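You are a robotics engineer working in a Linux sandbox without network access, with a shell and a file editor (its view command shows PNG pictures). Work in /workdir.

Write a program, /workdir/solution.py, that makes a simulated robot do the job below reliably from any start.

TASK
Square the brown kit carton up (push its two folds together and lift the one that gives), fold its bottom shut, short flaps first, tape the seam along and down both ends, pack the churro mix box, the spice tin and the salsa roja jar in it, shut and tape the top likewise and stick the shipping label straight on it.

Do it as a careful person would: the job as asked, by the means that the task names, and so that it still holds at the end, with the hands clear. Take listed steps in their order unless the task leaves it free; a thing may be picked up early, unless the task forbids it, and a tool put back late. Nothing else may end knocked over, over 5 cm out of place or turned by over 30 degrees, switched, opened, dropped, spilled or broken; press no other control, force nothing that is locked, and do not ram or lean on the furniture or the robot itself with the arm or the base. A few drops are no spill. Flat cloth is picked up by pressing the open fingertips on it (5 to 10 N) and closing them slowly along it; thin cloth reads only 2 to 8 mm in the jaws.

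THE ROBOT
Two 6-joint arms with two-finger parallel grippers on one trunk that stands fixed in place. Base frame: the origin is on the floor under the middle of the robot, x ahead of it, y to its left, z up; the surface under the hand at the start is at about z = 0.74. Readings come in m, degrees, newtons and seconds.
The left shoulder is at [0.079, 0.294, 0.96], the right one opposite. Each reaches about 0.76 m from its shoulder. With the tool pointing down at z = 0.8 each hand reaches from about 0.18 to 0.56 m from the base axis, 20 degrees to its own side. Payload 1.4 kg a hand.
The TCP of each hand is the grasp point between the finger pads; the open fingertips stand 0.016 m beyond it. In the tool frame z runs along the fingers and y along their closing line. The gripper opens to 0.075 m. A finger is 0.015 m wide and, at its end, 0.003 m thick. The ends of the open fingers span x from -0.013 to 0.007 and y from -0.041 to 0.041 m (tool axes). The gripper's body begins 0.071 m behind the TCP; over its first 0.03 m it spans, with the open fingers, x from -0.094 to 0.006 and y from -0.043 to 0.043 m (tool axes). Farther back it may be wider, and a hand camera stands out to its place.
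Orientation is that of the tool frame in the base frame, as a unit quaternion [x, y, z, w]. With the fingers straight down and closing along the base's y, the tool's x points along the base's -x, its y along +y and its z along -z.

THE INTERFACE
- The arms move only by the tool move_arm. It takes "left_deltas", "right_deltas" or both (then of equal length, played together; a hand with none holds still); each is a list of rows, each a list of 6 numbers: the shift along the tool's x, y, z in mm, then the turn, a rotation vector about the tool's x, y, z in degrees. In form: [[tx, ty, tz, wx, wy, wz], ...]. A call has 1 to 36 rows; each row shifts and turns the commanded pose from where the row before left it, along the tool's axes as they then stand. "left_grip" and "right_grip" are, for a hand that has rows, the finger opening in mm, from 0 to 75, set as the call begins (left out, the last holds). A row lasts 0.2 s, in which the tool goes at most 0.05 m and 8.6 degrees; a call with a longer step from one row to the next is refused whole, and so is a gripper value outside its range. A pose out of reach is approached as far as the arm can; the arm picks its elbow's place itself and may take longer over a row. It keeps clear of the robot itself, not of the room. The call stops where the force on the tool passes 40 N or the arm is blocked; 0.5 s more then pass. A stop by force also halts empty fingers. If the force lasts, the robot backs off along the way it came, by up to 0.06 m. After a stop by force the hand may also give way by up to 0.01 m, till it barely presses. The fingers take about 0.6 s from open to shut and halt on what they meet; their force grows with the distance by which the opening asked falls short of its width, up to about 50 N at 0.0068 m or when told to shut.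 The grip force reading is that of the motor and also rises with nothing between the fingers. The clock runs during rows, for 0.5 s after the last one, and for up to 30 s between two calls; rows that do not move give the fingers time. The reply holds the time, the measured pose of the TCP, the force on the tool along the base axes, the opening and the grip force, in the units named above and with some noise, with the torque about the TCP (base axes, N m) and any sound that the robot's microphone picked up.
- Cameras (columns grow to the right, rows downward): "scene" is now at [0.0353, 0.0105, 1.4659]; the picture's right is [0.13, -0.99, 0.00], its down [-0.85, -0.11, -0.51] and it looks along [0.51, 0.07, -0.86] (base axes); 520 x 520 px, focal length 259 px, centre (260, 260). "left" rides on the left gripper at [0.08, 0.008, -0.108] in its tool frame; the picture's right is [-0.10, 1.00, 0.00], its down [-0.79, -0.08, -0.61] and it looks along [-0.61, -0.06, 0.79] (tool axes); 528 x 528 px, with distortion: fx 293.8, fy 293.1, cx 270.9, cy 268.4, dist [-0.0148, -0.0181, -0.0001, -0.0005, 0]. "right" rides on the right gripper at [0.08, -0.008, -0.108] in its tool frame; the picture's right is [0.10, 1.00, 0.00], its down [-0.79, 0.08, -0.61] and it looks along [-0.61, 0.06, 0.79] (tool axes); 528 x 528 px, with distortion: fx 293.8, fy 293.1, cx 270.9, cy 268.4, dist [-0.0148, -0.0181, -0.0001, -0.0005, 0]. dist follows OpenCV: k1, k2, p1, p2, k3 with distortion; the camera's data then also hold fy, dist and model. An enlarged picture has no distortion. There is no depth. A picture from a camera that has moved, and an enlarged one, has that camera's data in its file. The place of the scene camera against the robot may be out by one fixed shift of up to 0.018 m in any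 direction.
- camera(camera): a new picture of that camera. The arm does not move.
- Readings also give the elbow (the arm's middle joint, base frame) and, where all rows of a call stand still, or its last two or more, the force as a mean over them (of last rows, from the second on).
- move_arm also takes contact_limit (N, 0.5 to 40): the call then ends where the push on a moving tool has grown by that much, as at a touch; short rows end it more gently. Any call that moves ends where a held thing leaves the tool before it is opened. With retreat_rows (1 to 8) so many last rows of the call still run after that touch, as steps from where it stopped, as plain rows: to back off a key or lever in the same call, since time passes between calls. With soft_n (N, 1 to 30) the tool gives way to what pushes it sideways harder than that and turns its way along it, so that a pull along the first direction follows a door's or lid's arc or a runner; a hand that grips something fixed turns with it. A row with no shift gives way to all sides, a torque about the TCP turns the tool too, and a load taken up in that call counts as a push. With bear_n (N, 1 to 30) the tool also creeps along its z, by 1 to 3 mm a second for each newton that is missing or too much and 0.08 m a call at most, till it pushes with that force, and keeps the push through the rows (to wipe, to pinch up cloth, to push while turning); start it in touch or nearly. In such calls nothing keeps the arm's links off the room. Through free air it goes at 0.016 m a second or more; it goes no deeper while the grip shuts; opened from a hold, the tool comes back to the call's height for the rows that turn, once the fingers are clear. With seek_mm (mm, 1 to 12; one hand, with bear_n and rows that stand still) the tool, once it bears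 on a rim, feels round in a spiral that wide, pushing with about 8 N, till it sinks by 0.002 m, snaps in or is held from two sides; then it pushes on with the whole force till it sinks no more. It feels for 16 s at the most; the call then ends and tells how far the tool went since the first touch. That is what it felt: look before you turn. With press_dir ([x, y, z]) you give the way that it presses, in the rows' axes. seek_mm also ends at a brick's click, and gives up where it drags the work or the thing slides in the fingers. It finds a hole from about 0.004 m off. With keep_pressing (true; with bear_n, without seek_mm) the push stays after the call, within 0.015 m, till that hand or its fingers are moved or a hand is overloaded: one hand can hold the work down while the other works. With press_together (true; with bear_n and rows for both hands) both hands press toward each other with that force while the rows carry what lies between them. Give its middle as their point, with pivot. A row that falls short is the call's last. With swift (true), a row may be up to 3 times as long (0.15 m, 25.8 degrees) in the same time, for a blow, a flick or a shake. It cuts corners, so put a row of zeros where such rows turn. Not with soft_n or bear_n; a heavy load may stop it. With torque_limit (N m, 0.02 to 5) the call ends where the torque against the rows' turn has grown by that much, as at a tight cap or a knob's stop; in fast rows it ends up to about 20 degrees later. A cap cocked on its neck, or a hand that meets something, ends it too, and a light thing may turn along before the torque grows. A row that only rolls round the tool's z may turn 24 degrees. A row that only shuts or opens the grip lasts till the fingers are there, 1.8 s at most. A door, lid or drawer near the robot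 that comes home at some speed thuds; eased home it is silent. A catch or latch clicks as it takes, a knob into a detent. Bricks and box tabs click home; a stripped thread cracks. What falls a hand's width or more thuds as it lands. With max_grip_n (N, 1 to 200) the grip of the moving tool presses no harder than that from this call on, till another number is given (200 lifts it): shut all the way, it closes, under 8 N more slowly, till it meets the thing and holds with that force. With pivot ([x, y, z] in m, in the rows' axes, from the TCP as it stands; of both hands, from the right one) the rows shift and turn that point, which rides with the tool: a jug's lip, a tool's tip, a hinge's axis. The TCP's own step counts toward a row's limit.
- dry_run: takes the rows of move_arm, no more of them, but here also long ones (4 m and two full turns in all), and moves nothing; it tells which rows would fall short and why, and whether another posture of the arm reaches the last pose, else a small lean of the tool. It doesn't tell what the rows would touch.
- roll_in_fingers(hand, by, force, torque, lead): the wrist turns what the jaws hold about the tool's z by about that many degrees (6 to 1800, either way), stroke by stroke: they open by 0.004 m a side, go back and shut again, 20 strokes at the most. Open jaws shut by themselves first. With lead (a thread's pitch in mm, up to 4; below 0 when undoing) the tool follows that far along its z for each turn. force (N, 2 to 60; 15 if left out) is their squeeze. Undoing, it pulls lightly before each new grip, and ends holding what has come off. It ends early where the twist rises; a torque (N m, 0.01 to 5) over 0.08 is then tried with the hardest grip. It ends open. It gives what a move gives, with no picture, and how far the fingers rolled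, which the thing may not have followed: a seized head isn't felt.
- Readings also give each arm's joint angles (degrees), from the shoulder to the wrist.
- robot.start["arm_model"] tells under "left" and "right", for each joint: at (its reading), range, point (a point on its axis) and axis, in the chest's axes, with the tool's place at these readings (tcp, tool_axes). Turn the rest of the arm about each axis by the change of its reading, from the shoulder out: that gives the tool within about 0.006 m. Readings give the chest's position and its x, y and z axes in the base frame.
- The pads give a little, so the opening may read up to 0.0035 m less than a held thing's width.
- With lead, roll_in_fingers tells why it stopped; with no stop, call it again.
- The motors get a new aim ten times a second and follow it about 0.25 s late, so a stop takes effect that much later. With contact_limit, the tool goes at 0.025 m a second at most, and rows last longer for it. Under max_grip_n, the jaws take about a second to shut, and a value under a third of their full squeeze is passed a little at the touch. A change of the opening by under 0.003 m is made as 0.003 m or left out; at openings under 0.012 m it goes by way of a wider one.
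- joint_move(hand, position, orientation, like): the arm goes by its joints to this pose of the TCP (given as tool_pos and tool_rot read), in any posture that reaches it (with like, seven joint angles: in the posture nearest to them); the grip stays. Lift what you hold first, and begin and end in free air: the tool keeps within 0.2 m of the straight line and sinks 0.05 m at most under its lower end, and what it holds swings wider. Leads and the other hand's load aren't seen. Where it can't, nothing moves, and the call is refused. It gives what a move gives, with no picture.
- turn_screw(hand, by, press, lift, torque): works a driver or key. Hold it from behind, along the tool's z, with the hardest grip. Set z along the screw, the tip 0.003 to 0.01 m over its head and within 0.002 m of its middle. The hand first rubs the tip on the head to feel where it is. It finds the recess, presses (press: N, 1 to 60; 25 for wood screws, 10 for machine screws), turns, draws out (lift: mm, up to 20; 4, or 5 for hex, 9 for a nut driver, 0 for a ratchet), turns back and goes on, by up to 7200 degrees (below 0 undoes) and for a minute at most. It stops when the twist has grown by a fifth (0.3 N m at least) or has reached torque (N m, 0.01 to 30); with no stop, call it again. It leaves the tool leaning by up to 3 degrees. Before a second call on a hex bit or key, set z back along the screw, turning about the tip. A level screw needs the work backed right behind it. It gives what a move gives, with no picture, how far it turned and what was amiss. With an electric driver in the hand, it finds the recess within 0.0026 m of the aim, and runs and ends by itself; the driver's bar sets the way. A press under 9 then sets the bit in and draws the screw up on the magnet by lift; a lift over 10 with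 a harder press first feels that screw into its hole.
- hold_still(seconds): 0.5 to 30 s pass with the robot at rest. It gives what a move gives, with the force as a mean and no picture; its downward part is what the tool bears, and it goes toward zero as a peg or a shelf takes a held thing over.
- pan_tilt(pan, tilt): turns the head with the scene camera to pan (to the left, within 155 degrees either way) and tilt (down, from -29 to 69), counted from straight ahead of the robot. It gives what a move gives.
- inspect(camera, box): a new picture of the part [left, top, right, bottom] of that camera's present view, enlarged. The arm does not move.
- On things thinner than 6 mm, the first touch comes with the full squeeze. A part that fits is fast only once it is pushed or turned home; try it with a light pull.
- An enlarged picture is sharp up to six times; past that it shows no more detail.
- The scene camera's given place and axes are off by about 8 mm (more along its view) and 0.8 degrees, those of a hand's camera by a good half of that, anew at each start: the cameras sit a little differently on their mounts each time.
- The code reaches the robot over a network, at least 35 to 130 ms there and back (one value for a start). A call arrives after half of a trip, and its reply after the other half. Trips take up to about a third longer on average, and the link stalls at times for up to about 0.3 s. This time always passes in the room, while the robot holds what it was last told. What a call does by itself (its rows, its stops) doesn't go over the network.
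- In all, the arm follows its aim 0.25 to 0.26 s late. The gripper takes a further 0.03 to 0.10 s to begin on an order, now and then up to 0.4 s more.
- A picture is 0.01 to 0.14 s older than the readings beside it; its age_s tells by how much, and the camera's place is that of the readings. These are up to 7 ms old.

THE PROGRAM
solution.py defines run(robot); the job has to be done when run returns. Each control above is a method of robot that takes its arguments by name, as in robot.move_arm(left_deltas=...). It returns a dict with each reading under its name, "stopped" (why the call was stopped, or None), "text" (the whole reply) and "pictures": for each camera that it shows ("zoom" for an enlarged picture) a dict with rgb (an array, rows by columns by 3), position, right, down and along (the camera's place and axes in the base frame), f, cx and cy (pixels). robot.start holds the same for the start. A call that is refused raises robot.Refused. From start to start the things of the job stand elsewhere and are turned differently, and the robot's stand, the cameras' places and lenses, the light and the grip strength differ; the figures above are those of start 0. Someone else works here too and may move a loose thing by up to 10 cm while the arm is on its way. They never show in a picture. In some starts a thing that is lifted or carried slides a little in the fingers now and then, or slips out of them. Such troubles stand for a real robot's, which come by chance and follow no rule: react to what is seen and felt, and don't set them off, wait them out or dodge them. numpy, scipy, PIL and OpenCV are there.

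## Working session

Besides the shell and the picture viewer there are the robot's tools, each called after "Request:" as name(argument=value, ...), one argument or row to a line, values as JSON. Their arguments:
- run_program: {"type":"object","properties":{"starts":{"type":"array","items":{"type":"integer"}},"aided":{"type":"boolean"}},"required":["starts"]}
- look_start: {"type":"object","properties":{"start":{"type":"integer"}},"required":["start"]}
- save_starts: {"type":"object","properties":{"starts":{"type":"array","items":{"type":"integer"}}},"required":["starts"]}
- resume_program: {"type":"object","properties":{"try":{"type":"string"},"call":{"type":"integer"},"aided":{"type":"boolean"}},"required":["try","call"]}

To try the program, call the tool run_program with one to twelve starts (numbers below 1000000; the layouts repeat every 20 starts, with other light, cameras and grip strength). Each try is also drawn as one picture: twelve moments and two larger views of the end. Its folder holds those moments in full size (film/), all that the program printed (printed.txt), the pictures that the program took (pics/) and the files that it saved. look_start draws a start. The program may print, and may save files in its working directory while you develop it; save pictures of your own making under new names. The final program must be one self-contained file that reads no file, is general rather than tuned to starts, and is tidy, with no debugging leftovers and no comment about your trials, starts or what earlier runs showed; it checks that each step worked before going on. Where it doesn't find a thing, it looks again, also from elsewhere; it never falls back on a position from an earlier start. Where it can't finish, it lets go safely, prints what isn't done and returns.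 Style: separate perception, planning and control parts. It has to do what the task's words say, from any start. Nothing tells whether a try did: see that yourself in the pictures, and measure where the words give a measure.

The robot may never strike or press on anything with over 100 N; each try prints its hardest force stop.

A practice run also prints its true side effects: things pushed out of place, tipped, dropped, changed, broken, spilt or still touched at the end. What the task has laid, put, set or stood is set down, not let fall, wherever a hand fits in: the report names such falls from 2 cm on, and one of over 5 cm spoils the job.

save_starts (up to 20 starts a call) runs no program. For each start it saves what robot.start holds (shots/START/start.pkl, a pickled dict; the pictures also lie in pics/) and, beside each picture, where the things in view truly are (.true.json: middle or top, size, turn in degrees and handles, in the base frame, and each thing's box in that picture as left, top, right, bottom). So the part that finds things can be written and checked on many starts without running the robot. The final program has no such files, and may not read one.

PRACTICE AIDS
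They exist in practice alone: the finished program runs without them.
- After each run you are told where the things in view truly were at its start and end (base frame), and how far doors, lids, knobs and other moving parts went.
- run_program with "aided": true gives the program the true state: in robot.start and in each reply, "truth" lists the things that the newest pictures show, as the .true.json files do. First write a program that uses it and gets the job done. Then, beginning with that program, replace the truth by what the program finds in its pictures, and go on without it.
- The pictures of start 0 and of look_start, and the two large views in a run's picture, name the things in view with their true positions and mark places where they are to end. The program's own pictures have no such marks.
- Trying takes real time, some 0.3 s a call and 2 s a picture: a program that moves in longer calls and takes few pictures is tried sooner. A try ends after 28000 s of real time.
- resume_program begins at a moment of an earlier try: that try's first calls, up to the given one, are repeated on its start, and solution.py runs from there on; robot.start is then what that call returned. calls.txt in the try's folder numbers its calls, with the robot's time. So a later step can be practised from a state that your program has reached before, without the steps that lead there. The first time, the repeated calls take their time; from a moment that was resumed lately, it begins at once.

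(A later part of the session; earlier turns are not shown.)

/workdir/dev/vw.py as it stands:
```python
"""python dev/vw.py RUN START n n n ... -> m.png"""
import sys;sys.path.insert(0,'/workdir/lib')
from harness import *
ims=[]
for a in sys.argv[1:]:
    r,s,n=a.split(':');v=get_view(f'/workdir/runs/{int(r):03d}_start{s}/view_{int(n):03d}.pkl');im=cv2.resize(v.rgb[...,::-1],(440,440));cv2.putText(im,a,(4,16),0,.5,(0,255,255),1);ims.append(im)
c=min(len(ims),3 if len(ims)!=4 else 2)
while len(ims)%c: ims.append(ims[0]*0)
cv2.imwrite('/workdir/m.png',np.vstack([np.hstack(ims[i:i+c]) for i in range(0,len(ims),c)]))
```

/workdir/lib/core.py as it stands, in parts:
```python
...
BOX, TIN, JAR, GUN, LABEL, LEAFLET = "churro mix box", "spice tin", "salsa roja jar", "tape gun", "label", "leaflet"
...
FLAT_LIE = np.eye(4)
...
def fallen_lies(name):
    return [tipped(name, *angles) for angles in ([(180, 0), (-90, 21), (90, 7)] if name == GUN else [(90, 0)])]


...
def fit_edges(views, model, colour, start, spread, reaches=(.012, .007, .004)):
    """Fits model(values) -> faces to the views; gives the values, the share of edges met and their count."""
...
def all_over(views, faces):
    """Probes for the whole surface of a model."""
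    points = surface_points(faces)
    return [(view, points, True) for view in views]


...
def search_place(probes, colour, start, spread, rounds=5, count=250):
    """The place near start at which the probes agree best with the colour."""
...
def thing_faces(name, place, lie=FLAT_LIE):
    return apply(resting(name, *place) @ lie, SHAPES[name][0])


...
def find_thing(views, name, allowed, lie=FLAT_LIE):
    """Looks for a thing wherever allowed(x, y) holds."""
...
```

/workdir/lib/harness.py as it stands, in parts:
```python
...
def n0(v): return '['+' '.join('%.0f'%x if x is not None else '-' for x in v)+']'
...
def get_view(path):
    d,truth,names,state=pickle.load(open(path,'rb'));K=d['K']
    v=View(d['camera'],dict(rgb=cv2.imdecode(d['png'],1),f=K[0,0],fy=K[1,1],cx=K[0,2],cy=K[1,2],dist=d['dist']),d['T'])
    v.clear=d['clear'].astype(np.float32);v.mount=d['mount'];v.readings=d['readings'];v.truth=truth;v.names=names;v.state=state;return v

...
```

View /workdir/m.png

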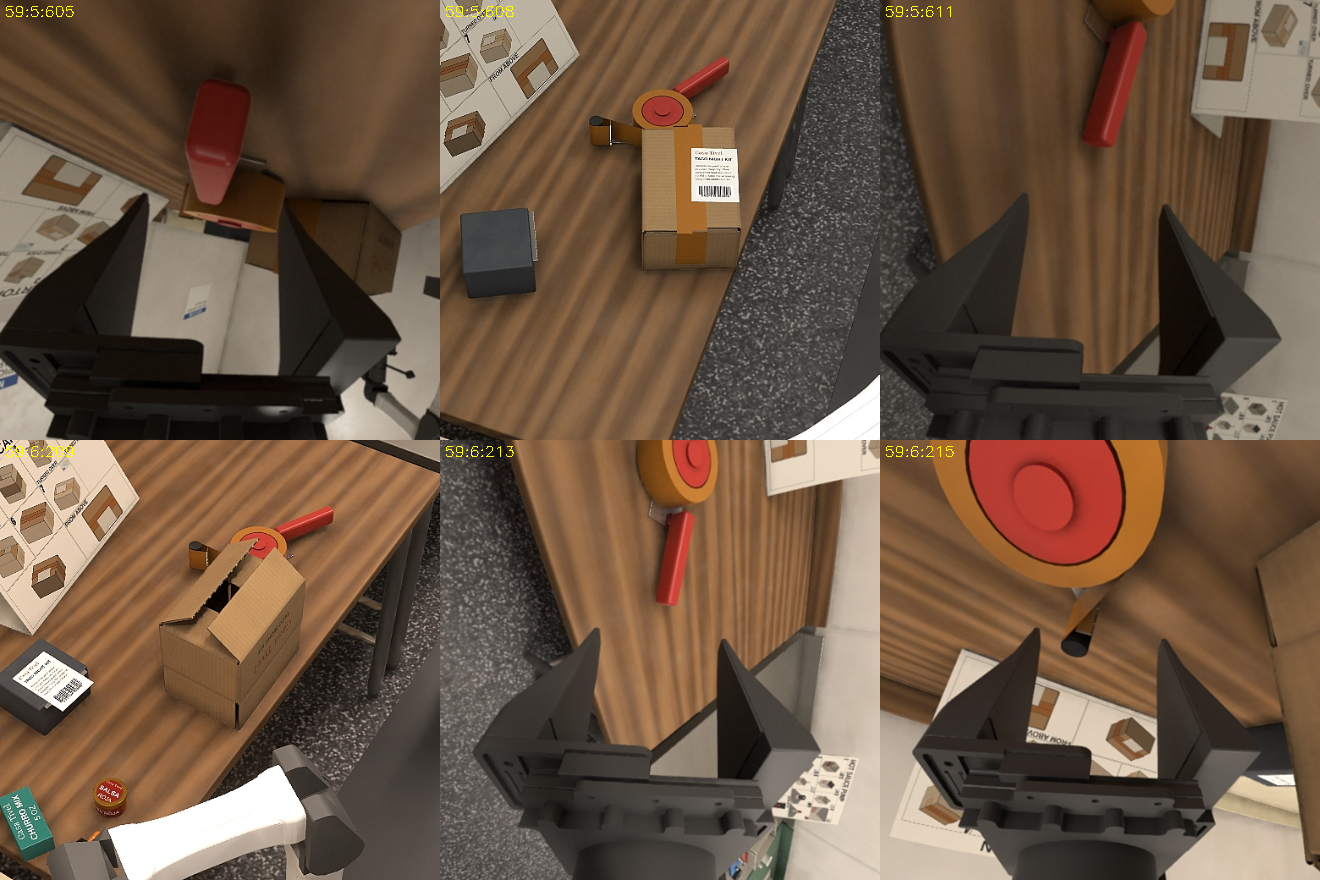

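```bash
cd /workdir && cat src/35_find.py; sed -n 1,303p src/30_vision.py
```

```text
# ======================================================================================
# Perception: finding the things
# ======================================================================================

COLOURS = {BOX: "teal", TIN: "warm lump", JAR: "warm lump", GUN: "crimson", LABEL: "white"}
TELLTALES = {BOX: ("teal", .06), TIN: ("orange", .055), JAR: ("red", .04), GUN: ("orange", .1), LABEL: ("white", .08)}


def thing_faces(name, place, lie=FLAT_LIE):
    return apply(resting(name, *place) @ lie, SHAPES[name][0])


def flat_carton_faces(place):
    return Carton(place, corner=FLAT).faces()


def fit_thing(views, name, guess, spread, lie=FLAT_LIE):
    """The place (x, y, yaw) of a thing near a guess, and how well it fits, from 0 to 1."""
    colour = COLOURS[name]
    place, covered = search_place(all_over(views, thing_faces(name, (0, 0, 0), lie)), colour, guess, spread)
    place, share, count = fit_edges(views, lambda v: thing_faces(name, v, lie), colour, place, (.01, .01, 10), (.008, .004))
    return place, share * min(1, count / 12) * ramp(covered, .5, .8)


def find_thing(views, name, allowed, lie=FLAT_LIE):
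    """Looks for a thing wherever allowed(x, y) holds."""
    telltale, size = TELLTALES[name]
    middle = apply(lie, ROLL * (name == GUN))
    plan = colour_map(views, telltale, SHAPES[name][1] + middle[2]) * allowed(GRID[..., 0], GRID[..., 1])
    best = None, 0
    for x, y in peaks(plan, size, 3):
        if name == GUN:
            guesses = np.array([(x, y, yaw) - rot(Z, yaw) @ middle * [1, 1, 0] for yaw in range(-180, 180, 20)])
            handle = all_over(views, thing_faces(GUN, (0, 0, 0), lie)[:6])
            guess, spread = guesses[coverage(handle, "red", guesses).argmax()], (.03, .03, 15)
        else:
            guess, spread = (x, y, -90), (.02, .02, 0 if name == JAR and not quarters_rolled(lie) else 90)
        best = max(best, fit_thing(views, name, guess, spread, lie), key=lambda found: found[1])
    return best


def find_hub(view, gun):
    """How far the hub of the gun with about this pose lies off, across the line of sight, and how well it fits."""
    disc = apply(gun, drum(HUB_RADIUS, 0, HUB, 24)[24:])
    across = frame(apply(gun, HUB) - view.T[:3, 3], X)[:, :2].T
    rings = apply(gun, [HUB + share * HUB_RADIUS * heading(a) for share in (.5, .85, 1.25) for a in range(0, 360, 15)])
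    shifts = np.array(list(itertools.product(np.arange(-.036, .037, .003), repeat=2)))
    paint, clear = view.look("red", rings + (shifts @ across)[:, None])
    start = shifts[((2 * paint - 1) * clear * np.repeat([1, 1, -1], 24)).sum(1).argmax()]
    middle = apply(gun, HUB)
    values, share, count = fit_edges([view], lambda v: middle + (disc - middle) * v[2] + v[:2] @ across, "red",
                                     [*start, 1], (.01, .01, .01), (.006, .004))
    return values[:2], across, share * min(1, count / 12)


def find_label_shift(view, label):
    """How far the label with about this pose lies off in a view from close by, and how well it fits."""
    shift, share, count = fit_edges([view], lambda v: apply(label, SHAPES[LABEL][0]) + v, "white", np.zeros(3),
                                    (.006, .006, .008), (.012, .008, .004))
    return shift, share * min(1, count / 12)


def play(carton):
    """The angles of the carton that may differ from what is believed, and by about how much."""
    if carton.corner == FLAT:
        return {}
    if carton.stance == LYING or carton.long.min() > 45:
        return dict(corner=7 if carton.loose else 1.5)
    return dict(corner=4 if carton.loose else 1.5, short=10 if carton.short.min() > 15 else 2, long=2)


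def taped_share(views, carton):
    """How much of the seam on the carton's top is seen to be covered by tape."""
    if carton.stance == LYING or carton.long.min() < 80:
        return 0.
    seam = apply(carton.lid, list(itertools.product(np.linspace(-.1, .1, 11), (-.012, 0, .012), [BOARD])))
    paint, clear = np.concatenate([view.look("tape", seam) for view in views], 1)
    return paint @ clear / (clear.sum() + 3)


def fit_carton(views, guess, spread):
    """The carton near a guess and how well it fits."""
    free = play(guess)
    sizes = [np.size(getattr(guess, name)) for name in free]

    def model(values):
        parts = np.split(values[3:], np.cumsum(sizes)[:-1])
        return guess.but(place=values[:3], **{name: part.squeeze()[()] for name, part in zip(free, parts)})

    values = np.concatenate([guess.place] + [np.ravel(getattr(guess, name)) for name in free])
    stages = [((.012, .03, .06), spread)] if spread[0] > .03 else []
    for depths, spread in stages + [((.004, .01, .02), np.minimum(spread, (.025, .025, 10)))]:
        probes = [around_outline(view, model(values).faces(), values[:3], depths) for view in views]
        values[:3], covered = search_place(probes, "card", values[:3], spread, 4, 300)
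    values, share, count = fit_edges(views, lambda v: model(v).faces(), "card", values,
                                     np.r_[.01, .01, 4, np.repeat(list(free.values()), sizes)], (.009, .006, .004))
    carton = guess.but(place=values[:3], corner=model(values).corner)
    return carton, (share * min(1, count / 60) + .3 * taped_share(views, carton)) * ramp(covered, .55, .7)


def find_flat_carton(views):
    plan = colour_map(views, "card", TABLE + .01) * (GRID[..., 1] < .2)
    fits = [fit_carton(views, Carton((x, y + .075, -90), corner=FLAT), (.08, .08, 50)) for x, y in peaks(plan, .25, 2)]
    return max(fits, key=lambda found: found[1], default=(None, 0))


def find_table(views):
    """The table top's front, left and right edge."""
    wood = colour_map(views, "wood", TABLE) > .5
    rows, columns = np.flatnonzero(wood.sum(1) > .3 / GRID_STEP), np.flatnonzero(wood.sum(0) > .15 / GRID_STEP)
    if not len(rows) or not len(columns):
        raise Failure("the table is not to be seen")
    return GRID[rows[0], 0, 0], GRID[0, columns[-1], 1], GRID[0, columns[0], 1]


def find_leaflet(views, behind):
    """The place of the foot of the leaflet that leans behind the given point; x runs along the foot."""
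    xs, half = np.linspace(-1, 1, 25), LEAFLET_SIZE[0] / 2
    sheet = [(x * (half - .005), h * sin(LEAFLET_LEAN), TABLE + h * cos(LEAFLET_LEAN)) for x in xs for h in (.006, .015, .03)]
    table = [(x * half, -d, TABLE) for x in xs for d in (.006, .018)]
    table += [(side * (half + d), y, TABLE) for side in (-1, 1) for d in (.01, .025, .04) for y in (0, .01, .02)]
    wanted = np.arange(len(sheet) + len(table)) < len(sheet)
    probes = [(view, np.array(sheet + table), wanted) for view in views]
    return search_place(probes, "white", (behind[0] + .3, behind[1], -90), (.17, .25, 30), 6, 1500)


def on_table(table):
    front, left, right = table
    return lambda x, y: (x > front - .02) & (x < front + .55) & (y > right) & (y < left + .02)


def whereabouts(name, carton, table):
    """Where a thing is looked for at first: the tape gun right of the carton, the rest left of it."""
    front, left, right = table
    return on_table((front, carton[1], right) if name == GUN else (front, left, carton[1] - .1))


# ======================================================================================
# Perception: pictures, colours and model fitting
# ======================================================================================

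def ramp(value, zero, one):
    return np.clip((value - zero) / (one - zero), 0, 1)


def sample(image, uv):
    """Picture values at points (..., 2), interpolated."""
    flat = (uv.reshape(-1, 2) - .5).astype(np.float32)
    flat = np.concatenate([flat, np.zeros((-len(flat) % 256, 2), np.float32)]).reshape(-1, 256, 2)
    values = cv2.remap(image, flat, None, cv2.INTER_LINEAR)
    return values.reshape((-1,) + image.shape[2:])[:uv.size // 2].reshape(uv.shape[:-1] + image.shape[2:])


def closed(paint):
    """Paints over print and other fine marks."""
    return cv2.morphologyEx(paint, cv2.MORPH_CLOSE, cv2.getStructuringElement(cv2.MORPH_ELLIPSE, (11, 11)))


def rounded(paint):
    """Fills the holes and bays that glare leaves in each patch."""
    filled = np.zeros(paint.shape, np.uint8)
    for outline in cv2.findContours((paint > .5).astype(np.uint8), cv2.RETR_EXTERNAL, cv2.CHAIN_APPROX_SIMPLE)[0]:
        cv2.fillConvexPoly(filled, cv2.convexHull(outline), 1)
    return np.maximum(paint, cv2.erode(filled, np.ones((3, 3), np.uint8)))


def grown(paint, faint):
    """Adds the faint patches that touch a painted one."""
    labels = cv2.connectedComponents((np.maximum(paint, faint) > .5).astype(np.uint8))[1]
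    return np.maximum(paint, faint * np.isin(labels, labels[paint > .9]))


def picture_pose(picture):
    return pose(picture["position"], frame(picture["along"], np.array(picture["right"])))


class View:
    """A picture with its camera's pose, its colour channels and the parts that the robot hides."""

    def __init__(self, camera, picture, T):
        self.camera, self.T, self.rgb = camera, T, picture["rgb"]
        self.K = np.array([[picture["f"], 0, picture["cx"]], [0, picture.get("fy", picture["f"]), picture["cy"]],
                           [0, 0, 1.]])
        self.dist = np.array(picture.get("dist", np.zeros(5)), float)
        log = np.log(cv2.GaussianBlur(self.rgb.astype(np.float32), (0, 0), .8) + 4)
        self.light, self.green, self.blue = log[..., 1], log[..., 1] - log[..., 0], log[..., 2] - log[..., 1]
        self.clear = np.ones(self.light.shape, np.float32)
        self.paints = {}

    def project(self, points):
        p = (points - self.T[:3, 3]) @ self.T[:3, :3]
        n = p[..., :2] / np.maximum(p[..., 2:], 1e-3)
        r = np.minimum((n * n).sum(-1, keepdims=True), 2.2)
        return n * (1 + self.dist[0] * r + self.dist[1] * r * r) * np.diag(self.K)[:2] + self.K[:2, 2]

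    def rays(self, uv):
        n = cv2.undistortPoints(np.array(uv, float).reshape(-1, 1, 2), self.K, self.dist).reshape(-1, 2)
        return np.c_[n, np.ones(len(n))] @ self.T[:3, :3].T

    def distance(self, points):
        return np.linalg.norm(points - self.T[:3, 3], axis=-1)

    def hide(self, middles, radii):
        """Marks what lies behind these balls as unseen."""
        depth = (middles - self.T[:3, 3]) @ self.T[:3, 2]
        for uv, d, r in zip(self.project(middles), depth, radii):
            if d > r + .01 and np.abs(uv).max() < 3000:
                cv2.circle(self.clear, tuple(int(c) for c in uv), int(self.K[0, 0] * (r + .004) / d) + 3, 0, -1)

    def paint(self, colour):
        """How far each pixel has the named colour, from 0 to 1."""
        if colour not in self.paints:
            self.paints[colour] = self.mix(colour).astype(np.float32)
        return self.paints[colour]

    def mix(self, colour):
        green, blue = self.green, self.blue
        if colour == "brown":
            return ramp(green, -.08, -.16) * ramp(green, -.6, -.5) * ramp(blue, -.14, -.22) * ramp(blue, -.75, -.6)
        if colour == "wood":
            return self.paint("brown") * ramp(green, -.17, -.23)
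        if colour == "orange":
            return ramp(green, -.45, -.65) * ramp(blue, -.6, -.9)
        if colour == "red":
            return ramp(green, -.55, -.85) * ramp(blue, -.75, -.5)
        if colour == "crimson":
            return closed(ramp(green - .8 * blue, -.2, -.45) * ramp(green, -.4, -.6))
        if colour == "tape":
            return ramp(blue, -.6, -.75)
        if colour == "warm":
            return closed(np.maximum(ramp(green, -.43, -.7), ramp(blue, -.54, -.8)))
        if colour == "warm lump":
            return rounded(grown(self.paint("warm"), closed(ramp(green, -.39, -.47))))
        if colour == "teal":
            return rounded(closed(ramp(green, -.1, .3)))
        brown = self.paint("brown") * self.clear
        level = np.median(self.light[brown > .9]) if (brown > .9).any() else 4.5
        if colour == "white":
            raw = ramp(self.light - level, -.3, .7) * ramp(green + blue, -.6, -.4)
            return cv2.morphologyEx(raw, cv2.MORPH_CLOSE, np.ones((9, 9)))
        hue = cv2.GaussianBlur(self.hue(), (0, 0), 1.5)
        wood = np.percentile(hue[brown > .9], 25) if (brown > .9).any() else 0
        return brown * ramp(hue - wood, .02, .06)

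    def hue(self):
        return self.green - .7 * self.blue

    def look(self, colour, points):
        """The paint at these points and whether they are seen."""
        uv = self.project(points)
        return sample(self.paint(colour), uv), sample(self.clear, uv)

    def channels(self, colour):
        """The channels in which the edges of a thing of this colour show, scaled alike."""
        if colour != "card":
            return self.paint(colour)[..., None].repeat(2, -1) * 1.5
        if "edges" not in self.paints:
            self.paints["edges"] = np.dstack([self.light / .25, self.hue() / .09, self.blue / .2])
        return self.paints["edges"]


def nearest_hits(origin, targets, faces):
    """How far along each ray (1 is its target) the first rectangle is met."""
    corner, u, v = faces[:, 0], faces[:, 1] - faces[:, 0], faces[:, 3] - faces[:, 0]
    normal, d = np.cross(u, v), targets - origin
    t = ((corner - origin) * normal).sum(-1) / (d @ normal.T + 1e-15)
    p = origin + t[..., None] * d[:, None] - corner
    a, b = (p * u).sum(-1) / (u * u).sum(-1), (p * v).sum(-1) / (v * v).sum(-1)
    return np.where((np.abs(a - .5) <= .5) & (np.abs(b - .5) <= .5) & (t > 0), t, np.inf).min(1)


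def surface_points(faces):
    """Points all over the faces, out to just short of their edges."""
    spacing = np.sqrt(np.linalg.norm(np.cross(faces[:, 1] - faces[:, 0], faces[:, 3] - faces[:, 0]), axis=1).sum() / 100)
    points = []
    for corner, b, _, d in faces:
        u, v = (np.linspace(.002, n - .002, 2 + int(n / spacing))[:, None] * unit(side)
                for side in (b - corner, d - corner) for n in [np.linalg.norm(side)])
        points.append((corner + u[:, None] + v).reshape(-1, 3))
    return np.concatenate(points)


def edge_points(faces):
    return np.linspace(faces, np.roll(faces, 1, 1), 12, endpoint=False).reshape(-1, 3)


class Edges:
    """The places in a view at which the edges of a model were found."""

    def __init__(self, view, faces, colour, reach):
        self.view = view
        corners = faces.reshape(-1, 3)
        first = np.arange(len(corners))
        second, behind = first // 4 * 4 + (first + 1) % 4, first // 4 * 4 + (first + 3) % 4
        spacing = .014 if colour == "card" else .008
        counts = np.maximum(1, np.linalg.norm(corners[second] - corners, axis=1) / spacing).astype(int)
        self.first, self.second = first.repeat(counts), second.repeat(counts)
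        self.share = np.concatenate([(np.arange(n) + .5) / n for n in counts])[:, None]
        points = self.points(faces)
        along = unit(corners[self.second] - corners[self.first])
        inward = unit(corners[behind] - corners).repeat(counts, 0)
        uv = view.project(points)
        tangent = unit(view.project(points + .001 * along) - uv + 1e-9)
        self.normal = tangent[:, ::-1] * [1, -1]
        depth = ((view.project(points + .001 * inward) - uv) * self.normal).sum(1)
        self.normal *= -np.sign(depth)[:, None]
        scale = view.K[0, 0] / view.distance(points)
        eye = view.T[:3, 3]
        usable = np.abs(depth) > .00025 * scale
        usable &= (1 - nearest_hits(eye, points + .002 * inward, faces)) * view.distance(points) < .002
        outside = eye + view.rays(uv + self.normal * .003 * scale[:, None])
        beyond = nearest_hits(eye, outside, faces)
        if colour == "card":
            flush = np.abs(unit(outside - eye) * np.minimum(beyond, 9)[:, None] * np.linalg.norm(outside - eye, axis=1)[:, None]
                           + eye - points)
            usable &= (flush * np.abs(np.cross(along, inward))).sum(1) > .001
        else:
            usable &= np.isinf(beyond)
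        self.found, strength = self.search(uv, tangent, colour, reach * np.maximum(scale, 500))
        usable &= strength >= 0
        self.expected = usable.sum()
        keep = usable & (strength > .12)
        for name in ("first", "second", "share", "normal", "found"):
            setattr(self, name, getattr(self, name)[keep])
        self.scale = np.minimum(scale[keep], 1000) / scale[keep]

    def points(self, faces):
        corners = faces.reshape(-1, 3)
        return corners[self.first] * (1 - self.share) + corners[self.second] * self.share

    def search(self, uv, tangent, colour, reach):
        """Along each normal, the step away from the face's own colour; its strength is -1 where unseen."""
        span = int(min(reach.max(), 30)) + 4
        steps = np.arange(-span, span + 1.)
        line = uv[:, None] + steps[:, None] * self.normal[:, None]
        profile = np.mean([sample(self.view.channels(colour), line + k * tangent[:, None]) for k in (-2, 0, 2)], 0)
        slope = np.zeros(line.shape[:2])
        slope[:, 1:-1] = np.linalg.norm(profile[:, 2:] - profile[:, :-2], axis=-1) / 2
        own = sample(self.view.paint("brown" if colour == "card" else colour), line - 3 * self.normal[:, None])
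        peak = (slope >= np.roll(slope, 1, 1)) & (slope >= np.roll(slope, -1, 1)) & (own > .6)
        if colour == "card":
            inner = np.median([np.roll(profile, k, 1) for k in (5, 7, 9)], 0)
            change = np.linalg.norm(np.roll(profile, -1, 1) - inner, axis=-1)
            peak &= change > np.linalg.norm(np.roll(profile, 2, 1) - inner, axis=-1) + .2
        clear = sample(self.view.clear, line)
        near = np.abs(steps) <= reach[:, None]
        score = np.minimum(slope, .4) * peak * near * clear * np.exp(-(steps / reach[:, None]) ** 2)
        rows, k = np.arange(len(uv)), np.clip(score.argmax(1), 1, 2 * span - 1)
        before, at, after = slope[rows, k - 1], slope[rows, k], slope[rows, k + 1]
        offset = steps[k] + np.clip((before - after) / (2 * (before - 2 * at + after) - 1e-9), -.5, .5)
        strength = np.where(clear[:, span - 3:span + 4].min(1) > .5, at * (score[rows, k] > 0), -1)
        return uv + offset[:, None] * self.normal, strength

    def misfit(self, faces):
        """About the millimetres by which each place lies off the model's edge."""
        return ((self.view.project(self.points(faces)) - self.found) * self.normal).sum(1) * self.scale


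def fit_edges(views, model, colour, start, spread, reaches=(.012, .007, .004)):
    """Fits model(values) -> faces to the views; gives the values, the share of edges met and their count."""
    values, spread = np.array(start, float), np.array(spread, float)
    for reach in reaches:
        edges = [Edges(view, model(values), colour, reach) for view in views]

        def misfit(v):
            faces = model(v)
            return np.concatenate([e.misfit(faces) for e in edges] + [(v - start) / spread])

        values = least_squares(misfit, values, x_scale=spread, loss="cauchy", f_scale=250 * reach, max_nfev=12).x
    met = (np.abs(misfit(values)[:-len(values)]) < 2).sum()
    return values, met / max(1, sum(e.expected for e in edges)), met


def coverage(probes, colour, places):
    """For each place (x, y, yaw): how well the probes (view, points, whether the colour is wanted), set there, agree."""
    c, s = cos(places[:, 2:]), sin(places[:, 2:])
    hit, seen = 0, 0
    for view, points, wanted in probes:
        world = np.stack([places[:, :1] + c * points[:, 0] - s * points[:, 1],
                          places[:, 1:2] + s * points[:, 0] + c * points[:, 1], 0 * c + points[:, 2]], -1)
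        paint, clear = view.look(colour, world)
        hit, seen = hit + (np.where(wanted, paint, 1 - paint) * clear).sum(1), seen + clear.sum(1)
    doubt = .2 * max(len(points) for _, points, _ in probes)
    return (hit + doubt / 2) / (seen + doubt)


def all_over(views, faces):
    """Probes for the whole surface of a model."""
    points = surface_points(faces)
    return [(view, points, True) for view in views]


def around_outline(view, faces, place, depths):
    """A probe on both sides of the outline of a model that stands at the place."""
    eye = view.T[:3, 3]
    starts, ends = faces.reshape(-1, 3), np.roll(faces, -1, 1).reshape(-1, 3)
    counts = np.maximum(1, np.linalg.norm(ends - starts, axis=1) / .022).astype(int)
    share = np.concatenate([(np.arange(n) + .5) / n for n in counts])[:, None]
    along = (ends - starts).repeat(counts, 0)
    points = starts.repeat(counts, 0) + share * along
    across = unit(np.cross(points - eye, along))
    on_outline = np.not_equal(*(np.isfinite(nearest_hits(eye, points + side * .005 * across, faces)) for side in (-1, 1)))
    points = np.concatenate([(points + side * depth * across)[on_outline] for depth in depths for side in (-1, 1)])
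    return view, apply(inv(planar(*place, 0)), points), np.isfinite(nearest_hits(eye, points, faces))


def search_place(probes, colour, start, spread, rounds=5, count=250):
    """The place near start at which the probes agree best with the colour."""
    random = np.random.default_rng(0)
    best, spread = np.array(start, float), np.array(spread, float)
    for _ in range(rounds):
        places = np.vstack([best, best + random.uniform(-1, 1, (count, 3)) * spread])
        scores = coverage(probes, colour, places)
        best, spread = places[scores.argmax()], spread * .45
    return best, scores.max()


GRID_STEP = .005
GRID = np.stack(np.meshgrid(np.arange(.15, 1., GRID_STEP), np.arange(-1., .65, GRID_STEP), [0.], indexing="ij"), -1)[:, :, 0]


def colour_map(views, colour, height):
    """The colour's share over the room's plan, at this height."""
    looks = [view.look(colour, GRID + height * Z) for view in views]
    return sum(paint * clear for paint, clear in looks) / (sum(clear for _, clear in looks) + .01)


def peaks(plan, size, count):
    """Where patches of about this size stand out most."""
    n = round(size / GRID_STEP) // 2 * 2 + 1
    score = cv2.blur(plan, (n, n)) - cv2.blur(plan, (3 * n, 3 * n))
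    found = []
    for _ in range(count):
        i, j = np.unravel_index(score.argmax(), score.shape)
        if score[i, j] > .08:
            found.append(GRID[i, j, :2])
        cv2.circle(score, (int(j), int(i)), n, -1, -1)
    return found
```

```bash
cd /workdir && cat > /tmp/v1.py <<'E'
import sys;sys.path.insert(0,'/workdir/lib')
from harness import *
def V(r,s,ns): return [get_view(f'/workdir/runs/{r:03d}_start{s}/view_{n:03d}.pkl') for n in ns]
def tp(v):
    g=v.truth['red tape gun'];return np.array([*g['handles'][0][:2],g['yaw']])
if __name__=='__main__':
  for r,s,ns in ((59,5,[605]),(59,5,[607,608,609]),(59,5,[611]),(59,5,[613]),(59,6,[207,208,209]),(59,6,[210]),(59,6,[213]),(59,6,[207,208,209,213])):
    vs=V(r,s,ns);t=tp(vs[0])
    place,covered=search_place(all_over(vs,thing_faces(GUN,(0,0,0))),'crimson',t,(.012,.012,8))
    p,share,count=fit_edges(vs,lambda v:thing_faces(GUN,v),'crimson',place,(.01,.01,10),(.008,.004))
    print(s,ns,'cov %.2f share %.2f n %d'%(covered,share,count),n0((p-t)*[1e3,1e3,1]))
    for lie in [FLAT_LIE]+fallen_lies(GUN):
        p,f=find_thing(vs,GUN,lambda x,y:x>0,lie);print('    ',None if p is None else n0((p-t)*[1e3,1e3,1]),'%.2f'%f,end='')
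    print()
E
python /tmp/v1.py; grep -n "def plan_label" -B8 -A38 src/56_packing.py
```

```text
5 [605] cov 0.60 share 0.68 n 40 [3 4 0]
     [-17 352 -122] 0.01     [20 36 -1] 0.59     None 0.00     None 0.00
5 [607, 608, 609] cov 0.87 share 0.93 n 102 [-6 1 0]
     None 0.00     None 0.00     None 0.00     None 0.00
5 [611] cov 0.88 share 0.86 n 36 [2 -7 0]
     None 0.00     None 0.00     None 0.00     None 0.00
5 [613] cov 0.82 share 1.00 n 16 [-14 -1 -4]
     None 0.00     None 0.00     None 0.00     None 0.00
6 [207, 208, 209] cov 0.79 share 0.79 n 88 [-2 4 0]
     None 0.00     None 0.00     [14 41 19] 0.12     [25 41 8] 0.05
6 [210] cov 0.75 share 0.77 n 43 [-2 5 0]
     None 0.00     None 0.00     [14 40 19] 0.11     [17 25 8] 0.07
6 [213] cov 0.86 share 0.96 n 51 [-5 -1 1]
     [134 214 -215] 0.83     [65 174 -151] 0.34     None 0.00     None 0.00
6 [207, 208, 209, 213] cov 0.82 share 0.78 n 123 [-4 1 0]
     None 0.00     [28 63 -2] 0.05     [31 74 19] 0.02     None 0.00
87-        low, high = values[0] + play * np.outer([-1, 1], [.012, .014, 6, 9, 4])
88-    return np.array(way)
89-
90-
91-PINCH, PINCH_GAP, DROOP = np.array([0, -.041, 0]), .032, .003  # where the fingertips meet on the label's overhang
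92-TAPPING = 7.
93-
94-
95:def plan_label(label, carton, solids):
96-    """The left hand's pinch, the label's pose in it and on the carton, the way to lay it and the right hand's taps on it."""
97-    boards = sheets(carton.faces())
98-    styles = np.array(list(itertools.product(range(-60, 61, 15), (-1, 1), (0, 10, 20, 30))))
99-    flat = np.array([placed(rot(Z, yaw) @ frame(Y, side * X), fingertip(), PINCH + .02 * sin(yaw) * X) for yaw, side, _ in styles])
100-    pinches = flat @ np.array([about(fingertip(), X, -side * pitch) for _, side, pitch in styles])
101-    strokes = label @ np.stack([pinches @ pose(-.045 * Z), pinches, pose(.07 * Z) @ pinches], 1)
102-    merits = np.minimum(*(merit(LEFT, strokes, hand_balls(PINCH_GAP), *obstacles) for obstacles in ((solids, .005), (boards, .03))))
103-    picks = graded(merits, np.abs(styles) @ [.004, 0, .012])
104-    best = -9, None
105-    for side, tilt in itertools.product((-1, 1), (28, 35, 42)):
106-        spot = carton.lid @ planar(0, side * (FLANK - LABEL_SIZE[0] / 2 - .006), -90, BOARD)
107-        arc = [spot @ pose([0, ahead, up]) @ about(PINCH, X, -tilt) for ahead, up in ((.025, .11), (.025, .07), (.009, .04), (0, .011))]
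108-        layings = np.array(arc) @ flat[:, None]
109-        scores = graded(np.minimum(merit(LEFT, layings, hand_balls(.008), solids + boards, .004), picks + 1), tilt / 100 - picks)
110-        k = scores.argmax()
111-        if scores[k] > best[0]:
112-            best = scores[k], (pinches[k], inv(flat[k]), spot, layings[k])
113-    if best[1] is None:
114-        return None, -9
115-    spot, laying = best[1][2:]
116-    styles = np.array(list(itertools.product((0, 15, 30, 45), (-1, 1))))
117-    axes = np.array([carton.lid[:3, :3] @ rot(Y, lean) @ frame(-Z, side * X) for lean, side in styles])
118-    taps = at_tips(axes[:, None], apply(spot, [(0, y, 0) for y in np.linspace(.046, -.046, 5)]))
119-    merits = touching(RIGHT, approached(taps, .03 * Z), [boards], solids, .056)
120-    room = apart(arm_balls(RIGHT, inverse(RIGHT, taps[:, 0])[0], hand_balls(.04)), arm_balls(LEFT, inverse(LEFT, laying[-1])[0], hand_balls(0)))
121-    taps, score = pick(taps, np.minimum(merits, room / .03 - .3), styles[:, 0] / 150)
122-    return (*best[1], taps), min(best[0], score)
```

```bash
cd /workdir && grep -nE "confirm label|label at|FAIL" runs/059_start13/log.txt | cut -c1-130 | tail -12; grep -A1 "lay_label" runs/059_start13/trace.txt | cut -c1-130 | head -24; ls runs/059_start13/view_4[6-9]*| tr '\n' ' '
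```

```text
32:[151 278s] FAIL whole/seal/shut_long_flaps/fold the fingers have slipped off a long flap
82:[346 614s] FAIL whole/seal/fold_short_flaps/overbend_short_flaps the short flaps do not give
112:[463 791s]  confirm label True [620 161 -91] [-3 -8 -0]
113:[486 808s]  confirm label False [620 161 -91] [-3 -8 -0]
116:[513 850s]  label at False [[0.623, 0.169, 0.815], -91.0, 0]
117:[513 850s] FAIL _run_module_as_main/_run_code/whole/stick_label the label is not to be seen on the carton
120:[520 856s]  label at False [[0.623, 0.169, 0.815], -91.0, 0]
121:[520 856s] FAIL _run_module_as_main/_run_code/whole/stick_label the label is not to be seen on the carton
124:[527 862s]  label at False [[0.623, 0.169, 0.815], -91.0, 0]
125:[527 862s] FAIL _run_module_as_main/_run_code/whole/stick_label the label is not to be seen on the carton
128:[534 868s]  label at False [[0.623, 0.169, 0.815], -91.0, 0]
129:[534 868s] FAIL _run_module_as_main/_run_code/whole/stick_label the label is not to be seen on the carton
461 790s lay_label/rest/travel R lag[-0 -9 4] F[2 2 3] w75 | [516 -134 792] -90 90 c88 [90 90 90 93]  
464 792s lay_label/travel/grip L lag[0 -1 2] F[0 -1 0] w32 | [516 -134 792] -90 90 c88 [90 90 90 93]  
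   label [[0.623, 0.169, 0.815], -91.0, 0] tip [217 525 1017]
467 796s stick_label/lay_label/travel L lag[0 -1 -0] F[-0 -1 2] w32 | [516 -134 792] -90 90 c88 [90 90 90 93]  
   label [[0.623, 0.169, 0.815], -91.0, 0] tip [537 162 830]
471 797s stick_label/lay_label/stroke L lag[-1 -0 -0] F[-0 -2 3] w32 | [516 -134 792] -90 90 c88 [90 90 90 93]  
   label [[0.623, 0.169, 0.815], -91.0, 0] tip [536 160 824]
474 799s stick_label/lay_label/stroke L lag[-0 -0 3] F[-0 -2 1] w32 | [516 -134 792] -90 90 c88 [90 90 90 93]  
   label [[0.623, 0.169, 0.815], -91.0, 0] tip [569 159 815]
477 800s stick_label/lay_label/grip L lag[-1 -0 1] F[-1 -1 0] w0 | [516 -134 792] -90 90 c88 [90 90 90 93]  
   label [[0.623, 0.169, 0.815], -91.0, 0] tip [569 159 813]
480 803s stick_label/lay_label/stroke L lag[-0 0 -0] F[1 2 -4] w0 | [516 -134 792] -90 90 c88 [90 90 90 93]  
   label [[0.623, 0.169, 0.815], -91.0, 0] tip [570 158 882]
483 808s stick_label/lay_label/travel L lag[-1 1 1] F[-4 -8 -2] w0 | [516 -134 792] -90 90 c88 [90 90 90 93]  
   label [[0.623, 0.169, 0.815], -91.0, 0] tip [402 -121 960]
488 812s stick_label/lay_label/stroke L lag[-0 1 2] F[1 -1 2] w0 | [516 -134 792] -90 90 c88 [90 90 90 93]  
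   label [[0.623, 0.169, 0.815], -91.0, 0] tip [402 -97 862]
491 813s lay_label/travel/grip R lag[-0 -1 1] F[-1 1 0] w40 | [516 -134 792] -90 90 c88 [90 90 90 93]  
492 816s stick_label/lay_label/travel R lag[-0 0 1] F[2 -4 -0] w40 | [516 -134 792] -90 90 c88 [90 90 90 93]  
493 817s stick_label/lay_label/stroke R lag[1 -2 -4] F[-1 2 6] w40 | [516 -134 792] -90 90 c88 [90 90 90 93]  
494 818s stick_label/lay_label/grip L lag[-1 0 1] F[-2 -3 0] w8 R lag[1 -2 -4] F[-0 0 4] w40 | [516 -134 792] -90 90 c88 [90 90 90
   label [[0.623, 0.169, 0.815], -91.0, 0] tip [402 -96 861]
497 821s stick_label/lay_label/stroke L lag[-1 -1 -4] F[-0 0 -0] w8 R lag[1 -2 -4] F[1 -0 5] w40 | [516 -134 792] -90 90 c88 [90 9
   label [[0.623, 0.169, 0.815], -91.0, 0] tip [402 -66 896]
runs/059_start13/view_460.pkl runs/059_start13/view_463.pkl runs/059_start13/view_465.pkl runs/059_start13/view_466.pkl runs/059_start13/view_468.pkl runs/059_start13/view_469.pkl runs/059_start13/view_470.pkl runs/059_start13/view_472.pkl runs/059_start13/view_473.pkl runs/059_start13/view_475.pkl runs/059_start13/view_476.pkl runs/059_start13/view_478.pkl runs/059_start13/view_479.pkl runs/059_start13/view_481.pkl runs/059_start13/view_482.pkl runs/059_start13/view_484.pkl runs/059_start13/view_485.pkl runs/059_start13/view_486.pkl runs/059_start13/view_487.pkl runs/059_start13/view_489.pkl runs/059_start13/view_490.pkl runs/059_start13/view_495.pkl runs/059_start13/view_496.pkl runs/059_start13/view_498.pkl runs/059_start13/view_499.pkl 
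```

```bash
cd /workdir && python dev/vw.py 59:13:470 59:13:475 59:13:476 59:13:478 59:13:481 59:13:486; sed -i 's/(440,440)/(400,400)/' dev/vw.py; for s in 5 8 9 14 16 27; do grep -A1 "lay_label/grip" runs/059_start$s/trace.txt | grep label\ | head -1;  grep -A1 "lay_label/travel L" runs/059_start$s/trace.txt | grep "  label" | head -1; done
```

```text
   label [[0.709, 0.004, 0.822], -63.0, 2] tip [656 -9 821]
   label [[0.707, 0.005, 0.815], -63.0, 0] tip [623 -21 830]
   label [[0.6, -0.057, 0.826], -91.0, 4] tip [554 -52 825]
   label [[0.595, -0.052, 0.815], -89.0, 0] tip [513 -39 839]
   label [[0.627, 0.05, 0.815], -93.0, 0] tip [568 53 810]
   label [[0.627, 0.05, 0.815], -93.0, 0] tip [539 55 838]
   label [[0.649, 0.023, 0.826], -87.0, 5] tip [592 33 827]
   label [[0.645, 0.026, 0.815], -86.0, 0] tip [555 38 840]
   label [[0.666, 0.175, 0.821], -90.0, 0] tip [606 183 822]
   label [[0.665, 0.175, 0.815], -90.0, 0] tip [572 181 833]
   label [[0.628, 0.145, 0.821], -116.0, 0] tip [584 167 819]
   label [[0.626, 0.145, 0.815], -116.0, 0] tip [542 183 834]
```

View /workdir/m.png

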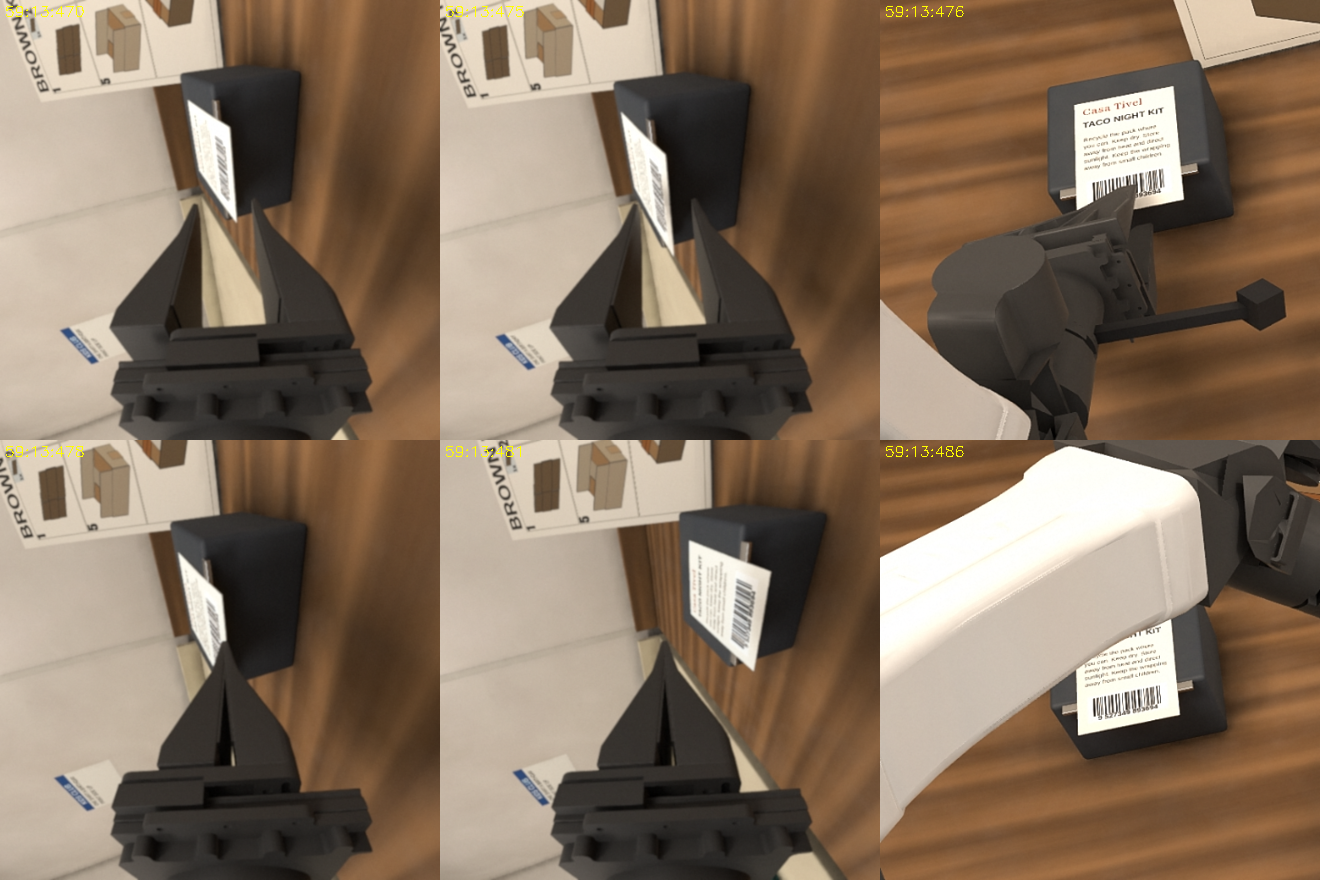

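```bash
cd /workdir && grep -nE "confirm|FAIL|DONE|see " runs/059_start20/log.txt | cut -c1-150 | sed -n '1,16p;34,60p'; grep -E "survey" runs/059_start20/trace.txt | cut -c1-120 | head -8
```

```text
1:[7 10s] FAIL _run_code/whole/survey/travel the right hand does not arrive
2:[31 35s]  confirm churr True [444 203 -158] [11 -4 -1]
3:[31 35s]  confirm tape  True [342 -420 -0] [-0 -0 -0]
4:[31 35s]  confirm label True [589 167 -99] [7 -8 -2]
5:[31 35s]  confirm salsa found [502 366 -92] [8 -20 0]
6:[31 35s]  confirm spice found [506 383 -102] [207 257 53]
7:[31 35s] DONE 0 finding the things
8:[34 71s]  confirm tape  True [346 -422 -1] [4 -2 -1]
9:[43 82s]  confirm tape  True [425 -674 15] [10 -3 0]
10:[46 88s]  see slide_flat/expect_carton 0.85 lying [377 -82 -74] c2 [0 0 0 0] err [6 -2 -1] c2 [0 -0 0 0]
11:[49 96s]  see square_up/slide_flat 0.74 lying [430 -111 -102] c2 [0 0 0 0] err [6 -3 -0] c2 [0 -0 0 0]
12:[52 100s]  see break_open/expect_carton 0.86 lying [430 -110 -102] c2 [0 0 0 0] err [6 -2 -0] c2 [0 -0 0 0]
13:[60 120s]  see square_up/square 0.58 lying [437 -59 -103] c75 [0 0 0 0] err [15 32 -1] c89 [0 -0 0 0]
14:[60 120s] FAIL _run_code/whole/square_up/square the carton does not stay square
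15:[65 128s]  see whole/recover 0.61 lying [425 -93 -102] c90 [0 0 0 0] err [3 -2 -0] c89 [0 -0 0 0]
16:[65 128s] DONE 1 squaring the carton
34:[160 275s]  see seal/measure_for_taping 0.31 on its op [432 -141 -89] c92 [90 90 90 90] err [4 -4 -1] c88 [90 91 90 91]
35:[163 278s]  see seal/measure_for_taping 0.50 on its op [426 -141 -89] c93 [90 90 90 90] err [-2 -5 -1] c88 [90 91 90 91]
36:[165 280s]  see seal/measure_for_taping 0.32 on its op [431 -143 -88] c94 [90 90 90 90] err [3 -6 0] c88 [90 91 90 91]
37:[167 283s]  confirm tape  True [291 -673 15] [-0 -4 -1]
55:[213 366s]  confirm tape  True [297 -680 15] [-0 -3 -1]
56:[214 366s]  see whole/seal 0.75 on its op [433 -144 -88] c92 [90 90 90 90] err [4 -4 0] c88 [90 91 90 91]
57:[214 366s] DONE 3 shutting and taping its bottom
58:[218 373s]  see turn/expect_carton 0.83 on its op [432 -143 -88] c93 [90 90 90 90] err [3 -3 -0] c88 [90 91 90 91]
59:[222 380s]  see turn_over/turn 0.64 lying [438 -145 -86] c93 [90 90 90 90] err [3 -11 -1] c88 [90 90 90 91]
60:[226 406s]  see lead/expect_carton 0.73 lying [438 -145 -86] c93 [90 90 90 90] err [3 -11 -1] c88 [90 90 90 91]
61:[232 415s]  see roll_up/lead 0.60 on its sh [398 -163 -74] c89 [0 0 0 0] err [7 -7 0] c88 [1 0 1 -0]
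62:[232 415s] DONE 4 turning it over
63:[234 419s]  see lead/expect_carton 0.62 on its sh [397 -162 -74] c89 [0 0 0 0] err [6 -6 0] c88 [1 0 1 -0]
64:[240 427s]  see shift/lead 0.63 on its sh [403 -36 -89] c89 [0 0 0 0] err [7 -7 -0] c88 [1 0 -0 -0]
65:[244 434s]  confirm churr True [444 205 -158] [11 -2 -1]
66:[253 444s]  confirm churr True [418 232 -150] [10 -2 -1]
67:[255 446s]  confirm churr True [418 232 -150] [10 -2 -1]
68:[259 451s]  see whole/pack 0.65 on its sh [404 -36 -89] c89 [0 0 0 0] err [8 -8 -0] c88 [1 0 -0 -0]
69:[261 456s]  see pack/expect_carton 0.39 on its sh [402 -34 -89] c89 [0 0 0 0] err [6 -6 -0] c88 [1 0 -0 -0]
70:[267 466s] DONE 5 packing the churro mix box
71:[270 472s]  confirm spice True [510 397 -110] [212 272 45]
72:[274 477s]  see whole/pack 0.70 on its sh [404 -35 -89] c89 [0 0 0 0] err [8 -7 -0] c88 [1 0 -0 -0]
73:[276 483s]  see pack/expect_carton 0.51 on its sh [403 -36 -89] c89 [0 0 0 0] err [7 -7 0] c88 [1 0 -0 -0]
74:[282 492s] DONE 6 packing the spice tin
75:[285 497s]  confirm salsa False [502 366 -92] [62 439 -0]
76:[289 499s]  confirm salsa found [452 -82 -96] [12 -9 -0]
77:[289 499s] FAIL pack/pick_for_packing/carry/plan_transfer no way to carry the salsa roja jar
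1 2s attempt/survey/travel L lag[-2 0 -4] F[-1 -0 0] w75 R lag[-2 -1 -2] F[0 -1 1] w75 | [371 -80 742] -73 0 c2 [0 - 0 0
5 9s attempt/survey/travel L lag[43 67 1] F[1 -0 0] w75 R lag[-1 -15 6] F[0 -0 1] w75 | [371 -80 742] -73 0 c2 [0 - 0 0]
10 16s attempt/survey/travel L lag[-1 -0 1] F[-0 -1 -1] w75 R lag[-1 0 0] F[-2 1 -1] w75 | [371 -80 742] -73 0 c2 [0 - 0
14 23s attempt/survey/travel L lag[43 64 -0] F[0 -1 1] w75 R lag[0 -12 7] F[0 -2 -3] w75 | [371 -80 742] -73 0 c2 [0 - 0
19 26s attempt/survey/travel L lag[0 -0 0] F[1 -2 1] w75 R lag[-14 -31 -1] F[-3 3 -3] w75 | [371 -80 742] -73 0 c2 [0 - 
23 30s attempt/survey/travel L lag[-1 1 -1] F[-3 1 -2] w75 R lag[2 -0 0] F[0 -0 -0] w75 | [371 -80 742] -73 0 c2 [0 -0 0
26 32s attempt/survey/travel L lag[1 1 1] F[-0 -0 0] w75 R lag[-1 0 -2] F[-1 0 -1] w75 | [371 -80 742] -73 0 c2 [0 -0 0 
29 35s attempt/survey/travel L lag[-1 -1 -0] F[-2 1 -1] w75 R lag[1 -1 -1] F[0 1 -2] w75 | [371 -80 742] -73 0 c2 [0 -0 
```

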